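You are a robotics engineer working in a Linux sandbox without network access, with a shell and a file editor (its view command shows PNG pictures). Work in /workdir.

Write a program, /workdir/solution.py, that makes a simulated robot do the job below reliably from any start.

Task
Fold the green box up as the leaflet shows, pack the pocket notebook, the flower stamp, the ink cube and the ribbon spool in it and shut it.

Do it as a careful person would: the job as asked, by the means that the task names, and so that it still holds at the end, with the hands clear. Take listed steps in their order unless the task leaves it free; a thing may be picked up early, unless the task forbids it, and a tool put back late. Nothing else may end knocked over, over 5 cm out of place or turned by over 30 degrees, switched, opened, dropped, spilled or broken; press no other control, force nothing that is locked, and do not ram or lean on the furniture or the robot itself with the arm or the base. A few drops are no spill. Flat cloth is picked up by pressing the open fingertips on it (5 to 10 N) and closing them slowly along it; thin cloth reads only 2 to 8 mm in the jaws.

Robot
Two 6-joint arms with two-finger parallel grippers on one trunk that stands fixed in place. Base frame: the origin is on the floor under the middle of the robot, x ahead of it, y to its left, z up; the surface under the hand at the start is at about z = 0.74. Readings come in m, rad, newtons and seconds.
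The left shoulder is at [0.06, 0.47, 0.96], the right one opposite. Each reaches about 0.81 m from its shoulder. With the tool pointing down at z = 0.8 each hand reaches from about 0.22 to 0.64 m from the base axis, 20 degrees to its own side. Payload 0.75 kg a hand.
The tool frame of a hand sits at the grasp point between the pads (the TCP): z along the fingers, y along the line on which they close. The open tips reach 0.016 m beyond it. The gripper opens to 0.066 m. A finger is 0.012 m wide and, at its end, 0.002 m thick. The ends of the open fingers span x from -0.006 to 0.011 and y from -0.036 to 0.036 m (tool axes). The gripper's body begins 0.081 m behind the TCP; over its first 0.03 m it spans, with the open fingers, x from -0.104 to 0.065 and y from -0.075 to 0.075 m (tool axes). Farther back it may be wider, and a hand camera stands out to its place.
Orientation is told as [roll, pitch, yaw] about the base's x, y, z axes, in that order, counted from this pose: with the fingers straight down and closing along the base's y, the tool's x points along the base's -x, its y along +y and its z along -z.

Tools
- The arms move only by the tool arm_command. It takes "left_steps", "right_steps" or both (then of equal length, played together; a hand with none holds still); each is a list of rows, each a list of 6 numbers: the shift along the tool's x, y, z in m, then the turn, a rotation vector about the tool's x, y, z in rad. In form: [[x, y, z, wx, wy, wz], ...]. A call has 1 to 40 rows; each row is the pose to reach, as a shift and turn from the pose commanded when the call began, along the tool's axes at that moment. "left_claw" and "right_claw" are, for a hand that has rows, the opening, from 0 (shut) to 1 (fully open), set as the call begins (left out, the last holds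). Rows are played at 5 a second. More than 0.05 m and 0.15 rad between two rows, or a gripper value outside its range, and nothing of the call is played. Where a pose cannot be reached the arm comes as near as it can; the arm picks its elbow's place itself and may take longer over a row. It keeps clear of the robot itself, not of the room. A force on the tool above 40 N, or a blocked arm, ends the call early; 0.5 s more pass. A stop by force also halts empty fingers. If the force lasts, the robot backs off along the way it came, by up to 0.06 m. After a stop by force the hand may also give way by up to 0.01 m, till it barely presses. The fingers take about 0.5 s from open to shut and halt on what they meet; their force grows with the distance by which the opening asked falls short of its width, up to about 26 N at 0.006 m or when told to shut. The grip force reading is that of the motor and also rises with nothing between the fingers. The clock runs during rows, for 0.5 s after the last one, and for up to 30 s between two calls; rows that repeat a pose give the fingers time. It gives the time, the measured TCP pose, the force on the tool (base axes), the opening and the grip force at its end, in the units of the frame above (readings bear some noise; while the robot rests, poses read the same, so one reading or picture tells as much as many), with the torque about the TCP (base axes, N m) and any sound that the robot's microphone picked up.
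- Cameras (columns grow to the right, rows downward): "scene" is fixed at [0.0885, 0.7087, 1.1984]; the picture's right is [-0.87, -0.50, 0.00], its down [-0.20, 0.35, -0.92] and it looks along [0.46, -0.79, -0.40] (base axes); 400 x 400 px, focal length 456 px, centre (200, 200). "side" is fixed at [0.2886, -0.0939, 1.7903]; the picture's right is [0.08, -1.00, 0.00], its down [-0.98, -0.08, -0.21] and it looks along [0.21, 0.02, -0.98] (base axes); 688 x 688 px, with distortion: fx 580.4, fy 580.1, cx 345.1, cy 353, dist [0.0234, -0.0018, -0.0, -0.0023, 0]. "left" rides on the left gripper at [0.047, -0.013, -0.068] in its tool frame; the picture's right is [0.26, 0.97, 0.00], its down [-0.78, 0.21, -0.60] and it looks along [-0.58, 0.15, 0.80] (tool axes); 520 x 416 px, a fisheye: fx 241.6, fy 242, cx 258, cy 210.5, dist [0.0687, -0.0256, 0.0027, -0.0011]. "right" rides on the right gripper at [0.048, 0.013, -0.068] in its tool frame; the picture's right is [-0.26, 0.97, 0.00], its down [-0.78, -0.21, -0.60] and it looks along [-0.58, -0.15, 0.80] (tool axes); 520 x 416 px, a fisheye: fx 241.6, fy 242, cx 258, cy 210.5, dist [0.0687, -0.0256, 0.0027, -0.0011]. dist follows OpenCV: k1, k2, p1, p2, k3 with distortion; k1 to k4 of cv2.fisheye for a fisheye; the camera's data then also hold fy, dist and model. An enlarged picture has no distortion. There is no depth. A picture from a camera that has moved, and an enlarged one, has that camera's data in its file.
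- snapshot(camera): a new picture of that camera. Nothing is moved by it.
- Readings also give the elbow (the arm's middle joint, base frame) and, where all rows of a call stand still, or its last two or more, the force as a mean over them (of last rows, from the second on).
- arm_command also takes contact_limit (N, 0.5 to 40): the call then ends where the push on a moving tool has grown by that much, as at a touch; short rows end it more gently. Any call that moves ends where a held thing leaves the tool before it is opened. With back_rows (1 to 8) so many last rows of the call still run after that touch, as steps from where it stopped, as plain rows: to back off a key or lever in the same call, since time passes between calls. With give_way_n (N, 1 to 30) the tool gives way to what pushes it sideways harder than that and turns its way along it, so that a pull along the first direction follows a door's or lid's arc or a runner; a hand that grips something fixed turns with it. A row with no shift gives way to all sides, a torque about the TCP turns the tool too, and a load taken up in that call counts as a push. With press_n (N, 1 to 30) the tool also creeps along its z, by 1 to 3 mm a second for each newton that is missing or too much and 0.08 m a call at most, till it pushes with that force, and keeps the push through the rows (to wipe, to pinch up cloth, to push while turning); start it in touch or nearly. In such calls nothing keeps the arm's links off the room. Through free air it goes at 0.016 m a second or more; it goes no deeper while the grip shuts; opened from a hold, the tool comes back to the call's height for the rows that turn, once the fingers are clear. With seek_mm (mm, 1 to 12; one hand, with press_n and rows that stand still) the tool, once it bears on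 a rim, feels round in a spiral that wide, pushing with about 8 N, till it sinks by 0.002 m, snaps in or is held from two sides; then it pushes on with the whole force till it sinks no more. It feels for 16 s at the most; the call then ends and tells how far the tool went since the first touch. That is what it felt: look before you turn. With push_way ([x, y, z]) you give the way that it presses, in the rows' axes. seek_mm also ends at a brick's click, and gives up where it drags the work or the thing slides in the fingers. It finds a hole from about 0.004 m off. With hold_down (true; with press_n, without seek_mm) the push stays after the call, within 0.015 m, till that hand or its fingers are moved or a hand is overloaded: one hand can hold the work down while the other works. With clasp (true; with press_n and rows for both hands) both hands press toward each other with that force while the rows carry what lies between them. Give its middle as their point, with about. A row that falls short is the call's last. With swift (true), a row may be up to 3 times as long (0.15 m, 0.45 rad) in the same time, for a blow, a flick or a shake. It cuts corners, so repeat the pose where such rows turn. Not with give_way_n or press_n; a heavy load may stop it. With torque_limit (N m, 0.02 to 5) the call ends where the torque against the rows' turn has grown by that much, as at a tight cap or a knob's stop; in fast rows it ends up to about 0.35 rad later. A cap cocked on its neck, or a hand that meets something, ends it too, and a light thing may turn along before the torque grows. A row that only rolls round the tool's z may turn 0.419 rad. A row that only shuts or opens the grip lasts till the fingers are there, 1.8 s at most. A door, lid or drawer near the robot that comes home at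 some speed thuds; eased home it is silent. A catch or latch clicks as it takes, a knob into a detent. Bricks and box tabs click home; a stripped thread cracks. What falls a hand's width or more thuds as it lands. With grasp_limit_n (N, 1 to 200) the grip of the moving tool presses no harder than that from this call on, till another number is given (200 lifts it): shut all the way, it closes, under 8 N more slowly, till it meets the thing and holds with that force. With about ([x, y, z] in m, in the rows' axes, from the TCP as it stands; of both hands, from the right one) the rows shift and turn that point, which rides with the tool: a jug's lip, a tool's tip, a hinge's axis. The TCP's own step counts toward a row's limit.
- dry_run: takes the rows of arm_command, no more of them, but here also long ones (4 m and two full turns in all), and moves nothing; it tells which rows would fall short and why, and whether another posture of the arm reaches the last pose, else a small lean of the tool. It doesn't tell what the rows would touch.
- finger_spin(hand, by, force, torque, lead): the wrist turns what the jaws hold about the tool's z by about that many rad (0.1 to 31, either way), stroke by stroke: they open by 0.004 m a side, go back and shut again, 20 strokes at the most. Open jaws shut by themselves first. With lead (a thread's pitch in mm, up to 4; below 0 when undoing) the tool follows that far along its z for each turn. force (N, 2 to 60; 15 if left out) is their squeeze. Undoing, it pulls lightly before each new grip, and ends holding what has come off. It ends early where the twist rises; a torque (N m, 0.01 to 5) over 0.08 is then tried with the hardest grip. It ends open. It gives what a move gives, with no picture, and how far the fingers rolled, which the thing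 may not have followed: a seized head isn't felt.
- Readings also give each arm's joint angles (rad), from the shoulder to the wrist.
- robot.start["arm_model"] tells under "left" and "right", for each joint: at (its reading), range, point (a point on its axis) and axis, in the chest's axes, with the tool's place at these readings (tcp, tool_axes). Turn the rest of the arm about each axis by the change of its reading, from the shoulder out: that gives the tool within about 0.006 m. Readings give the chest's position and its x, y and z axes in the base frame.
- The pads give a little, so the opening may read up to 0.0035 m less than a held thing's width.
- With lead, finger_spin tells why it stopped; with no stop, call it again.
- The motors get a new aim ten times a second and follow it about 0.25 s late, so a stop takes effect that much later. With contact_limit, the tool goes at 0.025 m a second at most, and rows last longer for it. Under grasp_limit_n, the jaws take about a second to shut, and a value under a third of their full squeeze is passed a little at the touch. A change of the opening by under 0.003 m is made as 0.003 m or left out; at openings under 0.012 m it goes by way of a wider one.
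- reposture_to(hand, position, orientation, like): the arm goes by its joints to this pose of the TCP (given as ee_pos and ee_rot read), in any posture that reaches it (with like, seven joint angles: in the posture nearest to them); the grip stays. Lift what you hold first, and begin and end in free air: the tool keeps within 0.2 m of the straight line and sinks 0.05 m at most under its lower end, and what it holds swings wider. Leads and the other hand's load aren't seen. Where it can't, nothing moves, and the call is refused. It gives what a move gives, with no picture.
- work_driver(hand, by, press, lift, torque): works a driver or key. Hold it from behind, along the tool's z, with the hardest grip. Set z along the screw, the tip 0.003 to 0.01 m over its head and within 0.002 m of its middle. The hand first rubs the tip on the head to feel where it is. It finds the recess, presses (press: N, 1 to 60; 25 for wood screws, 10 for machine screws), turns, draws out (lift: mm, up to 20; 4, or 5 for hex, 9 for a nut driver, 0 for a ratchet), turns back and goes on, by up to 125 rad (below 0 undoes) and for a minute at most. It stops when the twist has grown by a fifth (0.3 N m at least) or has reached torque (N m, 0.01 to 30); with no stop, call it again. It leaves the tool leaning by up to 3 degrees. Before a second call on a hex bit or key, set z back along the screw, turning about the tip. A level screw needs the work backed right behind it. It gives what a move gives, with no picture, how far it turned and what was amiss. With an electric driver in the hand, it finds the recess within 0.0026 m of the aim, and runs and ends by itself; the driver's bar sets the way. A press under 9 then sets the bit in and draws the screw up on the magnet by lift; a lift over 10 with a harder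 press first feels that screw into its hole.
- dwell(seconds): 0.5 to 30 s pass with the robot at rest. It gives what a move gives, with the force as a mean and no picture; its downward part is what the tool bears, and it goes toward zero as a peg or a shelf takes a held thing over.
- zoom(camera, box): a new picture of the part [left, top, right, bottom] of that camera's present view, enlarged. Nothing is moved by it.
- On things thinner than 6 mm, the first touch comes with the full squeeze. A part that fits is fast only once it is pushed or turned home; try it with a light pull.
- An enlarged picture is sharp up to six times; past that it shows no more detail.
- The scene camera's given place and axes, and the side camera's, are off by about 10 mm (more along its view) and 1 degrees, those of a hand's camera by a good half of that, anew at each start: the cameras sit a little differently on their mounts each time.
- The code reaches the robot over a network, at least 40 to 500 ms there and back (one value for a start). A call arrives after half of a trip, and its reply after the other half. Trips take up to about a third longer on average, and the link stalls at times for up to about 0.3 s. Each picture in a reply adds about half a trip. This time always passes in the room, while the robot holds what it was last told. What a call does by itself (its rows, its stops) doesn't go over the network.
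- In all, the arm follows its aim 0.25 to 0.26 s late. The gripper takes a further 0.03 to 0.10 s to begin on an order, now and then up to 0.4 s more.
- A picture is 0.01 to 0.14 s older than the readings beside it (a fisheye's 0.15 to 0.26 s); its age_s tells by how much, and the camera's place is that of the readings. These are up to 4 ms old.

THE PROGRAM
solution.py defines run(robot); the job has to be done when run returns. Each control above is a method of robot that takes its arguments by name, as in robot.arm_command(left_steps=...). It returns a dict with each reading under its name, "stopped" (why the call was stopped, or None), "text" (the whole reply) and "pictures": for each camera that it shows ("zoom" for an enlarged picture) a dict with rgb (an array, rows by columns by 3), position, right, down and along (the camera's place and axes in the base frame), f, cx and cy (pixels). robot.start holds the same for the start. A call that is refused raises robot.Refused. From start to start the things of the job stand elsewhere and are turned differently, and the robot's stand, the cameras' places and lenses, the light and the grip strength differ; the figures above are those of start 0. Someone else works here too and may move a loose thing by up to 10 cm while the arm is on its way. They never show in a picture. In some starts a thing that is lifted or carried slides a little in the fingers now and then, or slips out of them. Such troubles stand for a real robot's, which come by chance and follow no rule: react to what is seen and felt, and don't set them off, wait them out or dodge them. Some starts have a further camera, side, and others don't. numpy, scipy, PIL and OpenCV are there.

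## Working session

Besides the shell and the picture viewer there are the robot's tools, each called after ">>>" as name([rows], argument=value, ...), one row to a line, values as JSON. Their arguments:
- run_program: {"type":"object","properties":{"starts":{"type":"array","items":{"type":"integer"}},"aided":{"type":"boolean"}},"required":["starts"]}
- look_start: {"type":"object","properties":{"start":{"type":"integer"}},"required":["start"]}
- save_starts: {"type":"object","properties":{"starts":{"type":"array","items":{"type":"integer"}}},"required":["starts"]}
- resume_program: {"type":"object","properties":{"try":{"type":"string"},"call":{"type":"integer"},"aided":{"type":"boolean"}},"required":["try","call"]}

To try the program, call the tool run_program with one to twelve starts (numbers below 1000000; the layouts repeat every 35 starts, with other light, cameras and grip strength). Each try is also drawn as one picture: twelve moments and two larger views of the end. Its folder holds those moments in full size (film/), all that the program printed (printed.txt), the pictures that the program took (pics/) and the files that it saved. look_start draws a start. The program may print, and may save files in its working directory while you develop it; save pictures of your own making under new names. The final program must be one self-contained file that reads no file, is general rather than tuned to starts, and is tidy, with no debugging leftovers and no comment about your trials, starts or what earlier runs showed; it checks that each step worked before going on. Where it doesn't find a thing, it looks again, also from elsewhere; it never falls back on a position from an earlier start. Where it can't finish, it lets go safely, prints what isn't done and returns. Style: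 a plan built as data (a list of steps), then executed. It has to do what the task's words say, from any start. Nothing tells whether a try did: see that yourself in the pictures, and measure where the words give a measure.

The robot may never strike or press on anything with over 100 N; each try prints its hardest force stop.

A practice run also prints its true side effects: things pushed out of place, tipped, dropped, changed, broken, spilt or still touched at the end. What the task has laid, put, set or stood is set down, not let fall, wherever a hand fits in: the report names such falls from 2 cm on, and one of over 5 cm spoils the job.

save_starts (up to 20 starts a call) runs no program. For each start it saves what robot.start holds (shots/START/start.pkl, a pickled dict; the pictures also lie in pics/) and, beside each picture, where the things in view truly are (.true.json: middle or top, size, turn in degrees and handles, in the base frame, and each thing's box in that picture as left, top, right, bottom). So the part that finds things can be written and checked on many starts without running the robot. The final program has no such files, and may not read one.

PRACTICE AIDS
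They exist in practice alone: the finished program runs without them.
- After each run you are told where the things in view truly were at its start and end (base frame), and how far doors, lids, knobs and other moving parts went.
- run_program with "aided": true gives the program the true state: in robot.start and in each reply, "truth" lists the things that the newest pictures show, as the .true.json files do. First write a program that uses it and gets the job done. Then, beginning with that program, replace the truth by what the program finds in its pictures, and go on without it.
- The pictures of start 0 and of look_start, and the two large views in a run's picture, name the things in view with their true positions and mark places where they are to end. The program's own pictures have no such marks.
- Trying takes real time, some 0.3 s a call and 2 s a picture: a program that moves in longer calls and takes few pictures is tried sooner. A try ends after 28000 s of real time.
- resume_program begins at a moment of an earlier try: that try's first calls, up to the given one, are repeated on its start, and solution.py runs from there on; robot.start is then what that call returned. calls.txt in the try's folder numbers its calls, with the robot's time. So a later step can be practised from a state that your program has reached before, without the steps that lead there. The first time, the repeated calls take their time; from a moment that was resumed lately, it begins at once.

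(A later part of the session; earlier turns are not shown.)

```bash
cd /workdir; ls; ls src dev; wc -l src/*; cat src/a_core.py
```

```text
dev
old
pics
runs
shots
solution.py
src
start0
dev:
__pycache__
build.sh
cal0.pkl
cal1.py
cal2.py
cal3.py
cal4.py
col.py
ctr
ed.py
exp.py
exp2.py
fing.py
geo.py
h.py
head.py
idn.py
lib.py
m.png
m2.png
maps.py
mont.py
rect.py
reh.py
t1.py
t2.py
t3.py
t4.py
t5.py
t6.py
tab.py
tab2.py
v.py
vis.py

src:
a_core.py
b_box.py
c_see.py
d_plan.py
e_watch.py
f_fold.py
g_lid.py
h_pack.py
i_run.py
   349 src/a_core.py
    90 src/b_box.py
   451 src/c_see.py
   155 src/d_plan.py
   223 src/e_watch.py
   315 src/f_fold.py
   151 src/g_lid.py
   241 src/h_pack.py
   196 src/i_run.py
  2171 total
"""Folds the mailer box as its leaflet shows, packs the four things and shuts the lid.

Lengths are in mm and angles in degrees, except joint angles (rad) and what goes to the robot.
"""
import copy
import itertools
import re
from collections import namedtuple
from contextlib import suppress

import cv2
import numpy as np
from numpy.lib.stride_tricks import sliding_window_view
from scipy.linalg import block_diag
from scipy.ndimage import gaussian_filter1d, map_coordinates
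from scipy.spatial.transform import Rotation


class Trouble(Exception):
    """A step did not do what it should."""


# ---------------------------------------------------------------- geometry

X, Y, Z = np.eye(3)


def sin(angle):
    return np.sin(np.radians(angle))


def cos(angle):
    return np.cos(np.radians(angle))


def unit(v):
    return v / (np.linalg.norm(v, axis=-1, keepdims=True) + 1e-12)


def pose(place, axes=np.eye(3)):
    T = np.zeros(np.shape(place)[:-1] + (4, 4))
    T[..., :3, :3], T[..., :3, 3], T[..., 3, 3] = axes, place, 1
    return T


def shift(x, y, z):
    return pose(np.array([x, y, z], float))


def about(axis, rad):
    """Rotation matrices about the x, y or z axis (0, 1, 2)."""
    i, j = (axis + 1) % 3, (axis + 2) % 3
    R = np.zeros(np.shape(rad) + (3, 3))
    R[..., axis, axis] = 1
    R[..., i, i] = R[..., j, j] = np.cos(rad)
    R[..., j, i] = np.sin(rad)
    R[..., i, j] = -R[..., j, i]
    return R


def turn(axis, angle):
    return pose(np.zeros(3), about(axis, np.radians(angle)))


def nudge(x):
    """The pose of a shift and a rotation vector."""
    return pose(x[:3], Rotation.from_rotvec(x[3:]).as_matrix())


def apart(A, B):
    """The shift and rotation vector that lead from A to B, in A's axes."""
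    D = inverse(A) @ B
    return np.r_[D[:3, 3], Rotation.from_matrix(D[:3, :3]).as_rotvec()]


def inverse(T):
    return pose(-T[:3, :3].T @ T[:3, 3], T[:3, :3].T)


def carry(T, points):
    return np.asarray(points, float) @ T[:3, :3].T + T[:3, 3]


def raised(T, height):
    return shift(0, 0, height) @ T


def heading(T):
    return np.degrees(np.arctan2(T[1, 0], T[0, 0]))


def wrap(angle, period=360):
    return (angle + period / 2) % period - period / 2


def parts(A, B, step, swing):
    d = apart(A, B)
    return max(1, int(np.ceil(max(np.linalg.norm(d[:3]) / step, np.degrees(np.linalg.norm(d[3:])) / swing))))


def line(A, B, count):
    d = apart(A, B)
    return [A @ nudge(d * (i + 1) / count) for i in range(count)]


# ---------------------------------------------------------------- arms

DOWN = np.diag([-1.0, 1, -1, 1])
TIP = np.array([3.5, 0, 16])
OPEN = 66.0
UPPER, BEND, FOREARM, WRIST = np.hypot(60, 300), np.arctan2(60, 300), 300.0, 199.7
LOW = np.array([-3.054, -1.815, 0.035, -3.054, -1.8326, -3.054])
HIGH = np.array([3.054, 1.2217, 3.1067, 3.054, 2.199, 3.054])
LINK_MASS = np.array([0.79, 0.32, 0.41, 0.12, 0.6])
SOFT = np.array([8, 4, 4, 23, 9, 20]) * 1e-3
SAG = np.array([0, 2.7, 1.3, 23, 9, 20]) * 1e-3
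STICK = np.array([1.2, 1.0, 7, 2.7, 3.3, 2.2]) * 1e-3
STICK_LOADED = np.array([0, 1.7, 0, 0, 0, 0]) * 1e-3
FINGER_BALLS = np.array([(0, 2, -5, 5), (-1, 6, -21, 10), (-3, 10, -38, 16), (-3, 14, -58, 22), (-3, 15, -82, 24)])
BODY_BALLS = np.array([(9, y, -110, 27) for y in (-58, -30, 0, 30, 58)]
                      + [(-3, 0, -134, 36), (-3, 0, -176, 32), (-3, 0, -216, 42), (-88, 0, -108, 33),
                         (-58, 0, -126, 26), (57, 13, -92, 18), (39, 13, -104, 14)])
FINGERS = 2 * len(FINGER_BALLS)


def tool_reading(reply, name):
    axes = Rotation.from_euler("xyz", reply[name + "_ee_rot"]).as_matrix()
    return pose(1000 * np.array(reply[name + "_ee_pos"]), axes) @ DOWN


def camera_pose(picture):
    axes = np.stack([picture[name] for name in ("right", "down", "along")], 1)
    return pose(1000 * np.array(picture["position"]), Rotation.from_matrix(axes).as_matrix())


class Hand:
    """One arm. Its poses are those of the point between the fingertips' ends."""

    def __init__(self, name, reply):
        self.name = name
        self.sign = 1 if name == "right" else -1
        self.shoulder = np.array([60.0, -470 * self.sign, 960])
        self.offsets, self.base, self.tip = np.zeros(6), np.eye(4), pose(TIP)
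        self.load = None
        self.take(reply)
        self.mount = self.given_mount = inverse(self.reading) @ camera_pose(reply["pictures"][name])
        self.reset(self.read, self.reading)

    def take(self, reply):
        self.reading = tool_reading(reply, self.name)
        self.read = self.solve_as_read(self.reading)
        self.width = 1000 * reply[self.name + "_width"]
        self.squeeze = reply[self.name + "_gripper_force"]
        self.force = np.array(reply[self.name + "_force"])

    def reset(self, goal, sent):
        self.goal, self.sent = goal, sent
        self.way, self.trim, self.push = np.zeros(6), np.zeros(6), np.zeros(3)

    def links(self, q):
        swing = about(2, self.sign * q[..., 0])
        fore = swing @ about(1, q[..., 1] + q[..., 2])
        roll = fore @ about(2, self.sign * q[..., 3])
        tool = roll @ about(1, q[..., 4]) @ about(2, self.sign * q[..., 5])
        elbow = self.shoulder + UPPER * (swing @ about(1, q[..., 1] + BEND))[..., 2]
        return swing, fore, roll, tool, elbow, elbow + FOREARM * fore[..., 2]

    def as_read(self, q):
        *_, tool, _, wrist = self.links(q)
        return pose(wrist + WRIST * tool[..., 2], tool)

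    def solve_as_read(self, T):
        d = T[..., :3, 3] - WRIST * T[..., :3, 2] - self.shoulder
        c = np.clip(((d * d).sum(-1) - UPPER ** 2 - FOREARM ** 2) / (2 * UPPER * FOREARM), -1, 1)
        elbow, swing = np.arccos(c), np.arctan2(d[..., 1], d[..., 0])
        up = (np.arctan2(np.hypot(d[..., 0], d[..., 1]), d[..., 2])
              - np.arctan2(FOREARM * np.sin(elbow), UPPER + FOREARM * c))
        M = np.swapaxes(about(2, swing) @ about(1, up + elbow), -1, -2) @ T[..., :3, :3]
        return np.stack([self.sign * swing, up - BEND, elbow + BEND,
                         self.sign * np.arctan2(M[..., 1, 2], M[..., 0, 2]), np.arccos(np.clip(M[..., 2, 2], -1, 1)),
                         self.sign * np.arctan2(M[..., 2, 1], -M[..., 2, 0])], -1)

    def at(self, q=None):
        return self.base @ self.as_read((self.read if q is None else q) + self.offsets) @ self.tip

    def camera(self, q):
        return self.base @ self.as_read(q + self.offsets) @ self.mount

    def solve(self, T):
        return self.solve_as_read(inverse(self.base) @ T @ inverse(self.tip)) - self.offsets

    @staticmethod
    def margin(q):
        """How far the postures along a path keep from limits, a stretched elbow and a straight wrist."""
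        room = np.minimum(np.minimum(q - LOW, HIGH - q).min(-1), np.minimum(q[..., 4] - 0.2, 0.7 * (q[..., 2] - 0.5)))
        jumps = np.abs(np.diff(q, axis=-2)).max(axis=(-1, -2), initial=0) > 2.5
        return np.where(jumps, -1, room.min(-1))

    def mechanics(self, q):
        """The joint torques of the arm's weight (N m) and the fingertip's motion per joint (m/rad)."""
        swing, fore, roll, tool, elbow, wrist = self.links(q)
        axes = np.array([self.sign * Z, swing[:, 1], swing[:, 1], self.sign * fore[:, 2], roll[:, 1],
                         self.sign * tool[:, 2]])
        pivots = np.array([self.shoulder, self.shoulder, elbow, wrist, wrist, wrist])
        masses = np.array([0.32 * self.shoulder + 0.68 * elbow, 0.65 * elbow + 0.35 * wrist,
                           0.15 * elbow + 0.85 * wrist, wrist + tool @ [0, 0, 46], wrist + tool @ [-25, 0, 100]])
        levers = (np.cross(masses - pivots[:, None], -Z) * axes[:, None]).sum(-1) / 1000
        weight = (9.81 * LINK_MASS * levers * (np.arange(1, 6) >= np.arange(6)[:, None])).sum(1)
        return weight, np.cross(axes, wrist + (WRIST + TIP[2]) * tool[:, 2] - pivots) / 1000

    def aim(self, q, push):
        """The command that brings the soft joints to q, against weight and friction, pushing with push."""
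        weight, motion = self.mechanics(q)
        self.way, self.goal = np.clip(self.way + (q - self.goal) / 0.003, -1, 1), q
        friction = (STICK + STICK_LOADED * np.abs(weight - motion @ push)) * self.way
        return self.as_read(q - SAG * weight + friction + self.trim + SOFT * (motion @ push))

    def balls(self, q, width):
        """Spheres that enclose the fingers, the gripper and the forearm: centres and radii."""
        own = np.concatenate([FINGER_BALLS * [1, side, 1, 1] + [0, side * width / 2, 0, 0] for side in (-1, 1)]
                             + [BODY_BALLS * [1, self.sign, 1, 1]])
        T = self.at(q)
        *_, elbow, wrist = self.links(q + self.offsets)
        share = np.linspace(0.17, 1, 6)[:, None]
        centres = [own[:, :3] @ np.swapaxes(T[..., :3, :3], -1, -2) + T[..., None, :3, 3],
                   wrist[..., None, :] * (1 - share) + elbow[..., None, :] * share]
        return np.concatenate(centres, -2), np.r_[own[:, 3], [45] * 6]


class Rig:
    """Moves the two arms."""

    def __init__(self, robot):
        self.robot, self.clicks = robot, 0
        self.hands = self.left, self.right = [Hand(name, robot.start) for name in ("left", "right")]

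    def other(self, hand):
        return self.left if hand is self.right else self.right

    def call(self, control, **arguments):
        try:
            reply = getattr(self.robot, control)(**arguments)
        except self.robot.Refused as refusal:
            raise Trouble(f"{control} was refused: {refusal}")
        self.clicks += sum(row.count("click") for row in reply["text"].splitlines() if row.startswith("heard"))
        if "left_ee_pos" in reply:
            for hand in self.hands:
                hand.take(reply)
        return reply

    def wait(self, seconds):
        self.call("dwell", seconds=seconds)

    def anchor(self, hand, q=None):
        """Gives the arm an absolute command, from which later rows are counted."""
        q = hand.goal if q is None else q
        T = hand.as_read(q - SAG * hand.mechanics(q)[0])
        self.call("reposture_to", hand=hand.name, position=(T[:3, 3] / 1000).tolist(),
                  orientation=Rotation.from_matrix((T @ DOWN)[:3, :3]).as_euler("xyz").tolist())
        hand.reset(q, T)

    def play(self, postures, pushes=None, widths=None, **options):
        """Plays equally long lists of postures; a new push sets in over the first three."""
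        first = {hand: hand.push for hand in postures}
        for hand, push in (pushes or {}).items():
            hand.push = np.array(push, float)
        for hand, width in (widths or {}).items():
            options[hand.name + "_claw"] = float(np.clip(width / OPEN, 0, 1))
        count = len(next(iter(postures.values())))
        shares = np.minimum(1, np.arange(1, count + 1) / min(count, 3))
        rows = [{hand: hand.aim(postures[hand][i], first[hand] + share * (hand.push - first[hand])) for hand in postures}
                for i, share in enumerate(shares)]
        for _ in range(count + 4):
            rows = self.send(self.subdivide(rows), options)
            if not rows:
                return
        raise Trouble("the arm keeps stopping")

    @staticmethod
    def subdivide(rows):
        fine = [{hand: hand.sent for hand in rows[0]}]
        for row in rows:
            pieces = max(parts(fine[-1][hand], T, 48, 8.4) for hand, T in row.items())
            fine += [dict(zip(row, poses)) for poses in zip(*[line(fine[-1][hand], T, pieces) for hand, T in row.items()])]
        return fine[1:]

    def send(self, rows, options):
        """Plays as many rows as one call takes and returns those still to play."""
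        steps = {hand.name + "_steps": [(apart(hand.sent, row[hand]) / [1e3, 1e3, 1e3, 1, 1, 1]).tolist()
                                        for row in rows[:40]] for hand in rows[0]}
        stopped = self.call("arm_command", **steps, **options)["stopped"]
        for hand, T in rows[:40][-1].items():
            hand.sent = hand.reading if stopped else T
        if not stopped:
            return rows[40:]
        row = re.search(r"row (\d+)", stopped)
        if row and "left the tool" in stopped and not any(hand.load for hand in rows[0]):
            return rows[min(int(row[1]), len(rows)) - 1:]
        for hand in rows[0]:
            hand.reset(hand.read, hand.reading)
        raise Trouble(f"the arm {stopped}")

    def move_both(self, paths, pushes=None, widths=None, step=12, swing=4, hold=0, **options):
        """Takes each hand along straight lines through its poses, at step mm and swing degrees a row."""
        postures = {hand: [] for hand in paths}
        last = {hand: hand.at(hand.goal) for hand in paths}
        for poses in zip(*paths.values()):
            count = max(parts(last[hand], T, step, swing) for hand, T in zip(paths, poses))
            for hand, T in zip(paths, poses):
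                postures[hand] += list(hand.solve(np.array(line(last[hand], T, count))))
                last[hand] = T
        for hand in paths:
            postures[hand] += postures[hand][-1:] * hold
            if hand.margin(np.array([hand.goal] + postures[hand])[1:]) < -0.06:
                raise Trouble(f"the {hand.name} arm cannot follow its path")
        self.play(postures, pushes, widths, **options)

    def move(self, hand, *poses, push=None, width=None, **options):
        self.move_both({hand: poses}, None if push is None else {hand: push},
                       None if width is None else {hand: width}, **options)

    def stay(self, hand, rows, **options):
        self.move(hand, hand.at(hand.goal), hold=rows - 1, **options)

    @staticmethod
    def miss(hand, along=None):
        """How far the fingertips are from their goal: in all, or only along a direction."""
        off = (hand.at(hand.goal) - hand.at())[:3, 3]
        return off if along is None else (off @ along) * along

    def correct(self, hand, gain=0.7, along=None):
        """Learns from the readings how much the next commands must lead; returns the miss in mm."""
        off = self.miss(hand, along)
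        miss = hand.solve(pose(off - self.miss(hand)) @ hand.at(hand.goal)) - hand.read
        hand.way = np.where(np.abs(miss) > 0.002, np.sign(miss), hand.way)
        hand.trim = np.clip(hand.trim + gain * miss * (np.abs(miss) > 0.001), -2 * SOFT - 0.03, 2 * SOFT + 0.03)
        return np.linalg.norm(off)

    def settle(self, hand, tries=3, within=1.2, along=None):
        for _ in range(tries):
            if np.linalg.norm(self.miss(hand, along)) < within:
                break
            self.correct(hand, 0.7, along)
            self.stay(hand, 2)

    def ease(self, hand, *poses, **options):
        """A move that takes all push off the hand."""
        hand.trim = np.zeros(6)
        self.move(hand, *poses, push=np.zeros(3), **options)
```

```bash
cd /workdir; cat src/b_box.py; cat src/d_plan.py
```

```text
# ---------------------------------------------------------------- the box

CARD = 3.0
Panel = namedtuple("Panel", "parent hinge outward outline")
Block = namedtuple("Block", "name frame low high")


def symmetric(*half):
    return [*half, *[(-x, y) for x, y in reversed(half)]]


def both_sides(name, parent, hinge, outward, outline):
    """A panel on the right of the blank and its mirror image on the left."""
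    mirror = np.array([-1, 1])
    return {name.format("right"): Panel(parent.format("right"), hinge, outward, np.array(outline)),
            name.format("left"): Panel(parent.format("left"), hinge * mirror, outward * mirror,
                                       np.array(outline)[::-1] * mirror)}


def across(name, parent, y, *half):
    return {name: Panel(parent, (0, y), (0, np.sign(y)), np.array(symmetric(*half)))}


# Outlines and creases as they lie in the flat blank: origin in the middle of the base, y toward the lid.
PANELS = {
    "base": Panel(None, (0, 0), (0, 1), np.array(symmetric((86.5, -81.6), (86.5, 81.6)))),
    **both_sides("{} side", "base", (86.5, 0), (1, 0), [(86.5, -78.3), (133.5, -78.3), (133.5, 78.3), (86.5, 78.3)]),
    **both_sides("{} front ear", "{} side", (110.8, -78.3), (0, -1),
                 [(89.8, -137.8), (121.3, -137.8), (131.8, -118), (131.8, -78.3), (89.8, -78.3)]),
    **both_sides("{} back ear", "{} side", (110.8, 78.3), (0, 1),
                 [(89.8, 78.3), (131.8, 78.3), (131.8, 113), (121.3, 132.5), (89.8, 132.5)]),
    **across("front wall", "base", -81.6, (88, -128.6), (88, -81.6)),
    **across("wall top", "front wall", -128.6, (83.5, -135.2), (83.5, -128.6)),
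    **across("inner wall", "wall top", -135.2, (30, -180), (32, -182.8), (63, -182.8), (65, -180), (80.7, -180),
             (83.5, -135.2)),
    **across("back wall", "base", 81.6, (86.5, 81.6), (86.5, 128.6)),
    **across("lid", "back wall", 128.6, (82.1, 128.6), (82.1, 281.7)),
    **both_sides("{} lid wing", "lid", (82.1, 205), (1, 0),
                 [(82.1, 135), (89.5, 136.7), (97.3, 141.5), (105.4, 150.2), (113.5, 163), (121.3, 178),
                  (121.3, 260), (82.1, 275.3)]),
    **across("lid flap", "lid", 281.7, (77, 281.7), (65.7, 320.5)),
}
CREASED = [name for name in PANELS if name != "base"]
# A crease's frame has x along the crease, y out along the unfolded panel and z out of the inner face.
CREASE = {name: pose(np.r_[p.hinge, 0], np.stack([np.cross([*p.outward, 0], Z), [*p.outward, 0], Z], 1))
          for name, p in PANELS.items()}
OUTLINE = {name: carry(inverse(CREASE[name]), np.c_[p.outline, np.zeros(len(p.outline))]) for name, p in PANELS.items()}
LENGTH = {name: outline[:, 1].max() for name, outline in OUTLINE.items()}
BREADTH = {name: np.ptp(outline[:, 0]) for name, outline in OUTLINE.items()}


def full_height(name, spots, margin=12):
    """Those of the spots along a crease at which its panel has its whole length."""
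    edge = OUTLINE[name][OUTLINE[name][:, 1] > LENGTH[name] - 1, 0]
    return [spot for spot in spots if edge.min() + margin <= spot <= edge.max() - margin]


class Box:
    """Where the box stands and how far each crease is folded."""

    def __init__(self, place):
        self.place = place
        self.angle = dict.fromkeys(PANELS, 0.0)

    def folded(self, angles):
        box = Box(self.place)
        box.angle = {**self.angle, **angles}
        return box

    def moved(self, place):
        box = Box(place)
        box.angle = dict(self.angle)
        return box

    def side(self):
        """1 if the lid lies to the robot's left, -1 if to its right."""
        return 1 if self.place[1, 1] > 0 else -1

    def crease(self, name):
        parent = PANELS[name].parent
        return self.place if parent is None else self.panel(parent) @ inverse(CREASE[parent]) @ CREASE[name]

    def panel(self, name):
        return self.crease(name) @ turn(0, self.angle[name])

    def blocks(self):
        return [Block(name, self.panel(name), outline.min(0) - Z * CARD / 2, outline.max(0) + Z * CARD / 2)
                for name, outline in OUTLINE.items()]


# ---------------------------------------------------------------- choosing postures and paths

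PLATFORM = Block("platform", np.eye(4), np.array([-500, -700, 0]), np.array([180, 700, 835]))
LEANS = (-25, -15, -8, 0, 8, 15, 25)
Choice = namedtuple("Choice", "score hand options postures")


def finger_shape():
    back = np.repeat(np.arange(0, 60, 1.0), 8)
    across_share, outer = np.resize(np.linspace(0, 1, 4), len(back)), np.resize([0] * 4 + [1] * 4, len(back))
    return np.stack([(1 - across_share) * (-4.75 - 0.35 * back) + across_share * (4.8 + 0.215 * back),
                     np.where(outer, 2.7 + 0.398 * back, 0.095 * back), -back], 1)


FINGER = finger_shape()
SHUT_FINGERS = np.r_[FINGER, FINGER * [1, -1, 1]]


def jaws(crease, along, lean, flip):
    """Poses whose jaws close across a crease: the inner fingertip out from and above it, the hand rolled inward."""
    def at(out, up, roll=0, width=0):
        return (crease @ shift(along, out, up) @ turn(0, roll) @ turn(1, lean)
                @ shift(-4.8 * np.sign(lean), width / 2, 0) @ turn(0, 180) @ turn(2, 180 * flip))
    return at


def leaning(hand, place, lean, spin, bearing=0):
    """A downward pose at place whose fingers point away from the shoulder by lean."""
    d = place - hand.shoulder
    return pose(place) @ turn(2, np.degrees(np.arctan2(d[1], d[0])) + bearing) @ turn(1, -lean) @ DOWN @ turn(2, spin)


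def touching(panel, name, along, out, axes, face=-1):
    """The pose in which shut fingers just touch a panel's outer face (or its inner one: face 1)."""
    T = pose(carry(panel, [along, out, 0]), axes[:3, :3])
    points = carry(inverse(panel) @ T, SHUT_FINGERS)
    over = (np.abs(points[:, 0]) < BREADTH[name] / 2) & (points[:, 1] < LENGTH[name])
    return pose(face * panel[:3, 2] * ((-face * points[over, 2]).max() + CARD / 2)) @ T


def block_gap(block, centres, radii):
    local = carry(inverse(block.frame), centres)
    return (np.linalg.norm(local - np.clip(local, block.low, block.high), axis=-1) - radii).min(-1)


def ball_gap(a, b):
    (pa, ra), (pb, rb) = a, b
    square = (pa * pa).sum(-1)[..., None] + (pb * pb).sum(-1)[..., None, :] - 2 * pa @ np.swapaxes(pb, -1, -2)
    return (np.sqrt(np.maximum(square, 0)) - ra[:, None] - rb).min(axis=(-1, -2))


class Planner(Rig):
    """Keeps the arms off the room, the work and each other."""

    def __init__(self, robot):
        super().__init__(robot)
        self.table, self.box, self.leaflet, self.things = None, None, None, {}
        self.worst, self.ignored = 1.0, set()

    def obstacles(self, boxes=None):
        boxes = filter(None, [self.box]) if boxes is None else boxes
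        return [PLATFORM, *filter(None, [self.leaflet]), *[block for box in boxes for block in box.blocks()],
                *[thing_block(name, place) for name, place in self.things.items() if name not in self.ignored]]

    def clearance(self, hand, q, width, touch=None, boxes=None, other=True):
        """The free room round the hand in each posture. The fingers may touch the table and what touch names."""
        centres, radii = hand.balls(q, width)
        fingers, body = (centres[..., :FINGERS, :], radii[:FINGERS]), (centres[..., FINGERS:, :], radii[FINGERS:])
        low = (centres, radii) if touch is None else body
        room = (low[0][..., 2] - low[1]).min(-1) - TABLE
        for block in self.obstacles(boxes):
            room = np.minimum(room, block_gap(block, *body) + 8 * (block.name in PANELS))
            if touch is None:
                room = np.minimum(room, block_gap(block, *fingers))
            elif block.name not in touch:
                room = np.minimum(room, 2 * block_gap(block, *fingers) + 4 + 12 * (block.name in PANELS))
        if other:
            second = self.other(hand)
            room = np.minimum(room, ball_gap((centres, radii), second.balls(second.goal, second.width)))
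        return room

    def choices(self, hands, path, width, touch, cost=None, boxes=None, stages=None, other=True, room=20, **options):
        """Rates path(hand, **options) for every mix of the options; the best comes first.

        All poses of the path are held against the boxes, or each against its own of the stages.
        """
        mixes = [dict(zip(options, values)) for values in itertools.product(*options.values())]
        found = []
        for hand in hands if mixes else ():
            q = hand.solve(np.array([path(hand, **mix) for mix in mixes]))
            margin = hand.margin(q)
            fit = np.flatnonzero(margin > 0)
            if not len(fit):
                continue
            if stages:
                rooms = np.min([self.clearance(hand, q[fit, k], width, touch, [box], other)
                                for k, box in enumerate(stages)], 0)
            else:
                rooms = self.clearance(hand, q[fit], width, touch, boxes, other).min(-1)
            found += [Choice(min(margin[i] / 0.2, free / room, 1) - (cost(**mixes[i]) if cost else 0),
                             hand, mixes[i], q[i]) for i, free in zip(fit, rooms) if free > 0]
        if not found:
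            raise Trouble("no posture reaches the work")
        return sorted(found, key=lambda choice: -choice.score)

    def choose(self, choices):
        self.worst = min(self.worst, choices[0].score)
        return choices[0]

    def route(self, hand, q, width):
        """A path by the joints to posture q, lifted as far as it has to be."""
        lift = np.array([0, -1, 0, 0, 1, 0])

        def above(posture, height):
            steps = posture + np.arange(0, 0.9, 0.02)[:, None] * lift
            steps = np.clip(steps, LOW + 0.03, HIGH - 0.03)
            return steps[np.argmin(np.abs(hand.at(steps)[:, 2, 3] - height))]

        def rows(*stops):
            return np.concatenate([np.linspace(a, b, int(np.abs((b - a) * [1.2, 1.2, 1, 1, 1, 0.7]).max() / 0.08) + 2)[1:]
                                   for a, b in zip(stops, stops[1:])])

        routes = [rows(hand.goal, q)]
        for between, height in itertools.product(([], [self.rest(hand)]), (90, 130, 180, 240, 300)):
            routes.append(rows(hand.goal, *[above(p, TABLE + height) for p in (hand.goal, *between, q)], q))
        ends = self.clearance(hand, np.array([hand.goal, q]), width)
        lacks = []
        for postures in routes:
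            gone = [np.linalg.norm(hand.at(postures)[:, :3, 3] - hand.at(end)[:3, 3], axis=1) for end in (hand.goal, q)]
            wanted = np.minimum(25, np.minimum(ends[0] + 0.15 * gone[0], ends[1] + 0.15 * gone[1]) - 2)
            room = self.clearance(hand, postures, width)
            lacks.append((wanted - room).max() if (room > np.minimum(3, wanted - 3)).all() else np.inf)
            if lacks[-1] <= 0:
                break
        if min(lacks) == np.inf:
            raise Trouble(f"no free way for the {hand.name} hand")
        return list(routes[np.argmin(lacks)])

    def travel(self, hand, T, width=None):
        q = hand.solve(T) if np.ndim(T) == 2 else T
        hand.trim = np.zeros(6)
        self.play({hand: self.route(hand, q, max(hand.width, width or 0))}, {hand: np.zeros(3)},
                  None if width is None else {hand: width})

    @staticmethod
    def rest(hand):
        return np.array([-0.25, -0.25, 1.6, 0, 1.5, 0])

    def park(self, *hands):
        for hand in hands or self.hands:
            if np.abs(hand.goal - self.rest(hand)).max() > 0.02:
                self.travel(hand, self.rest(hand))
                self.anchor(hand)
```

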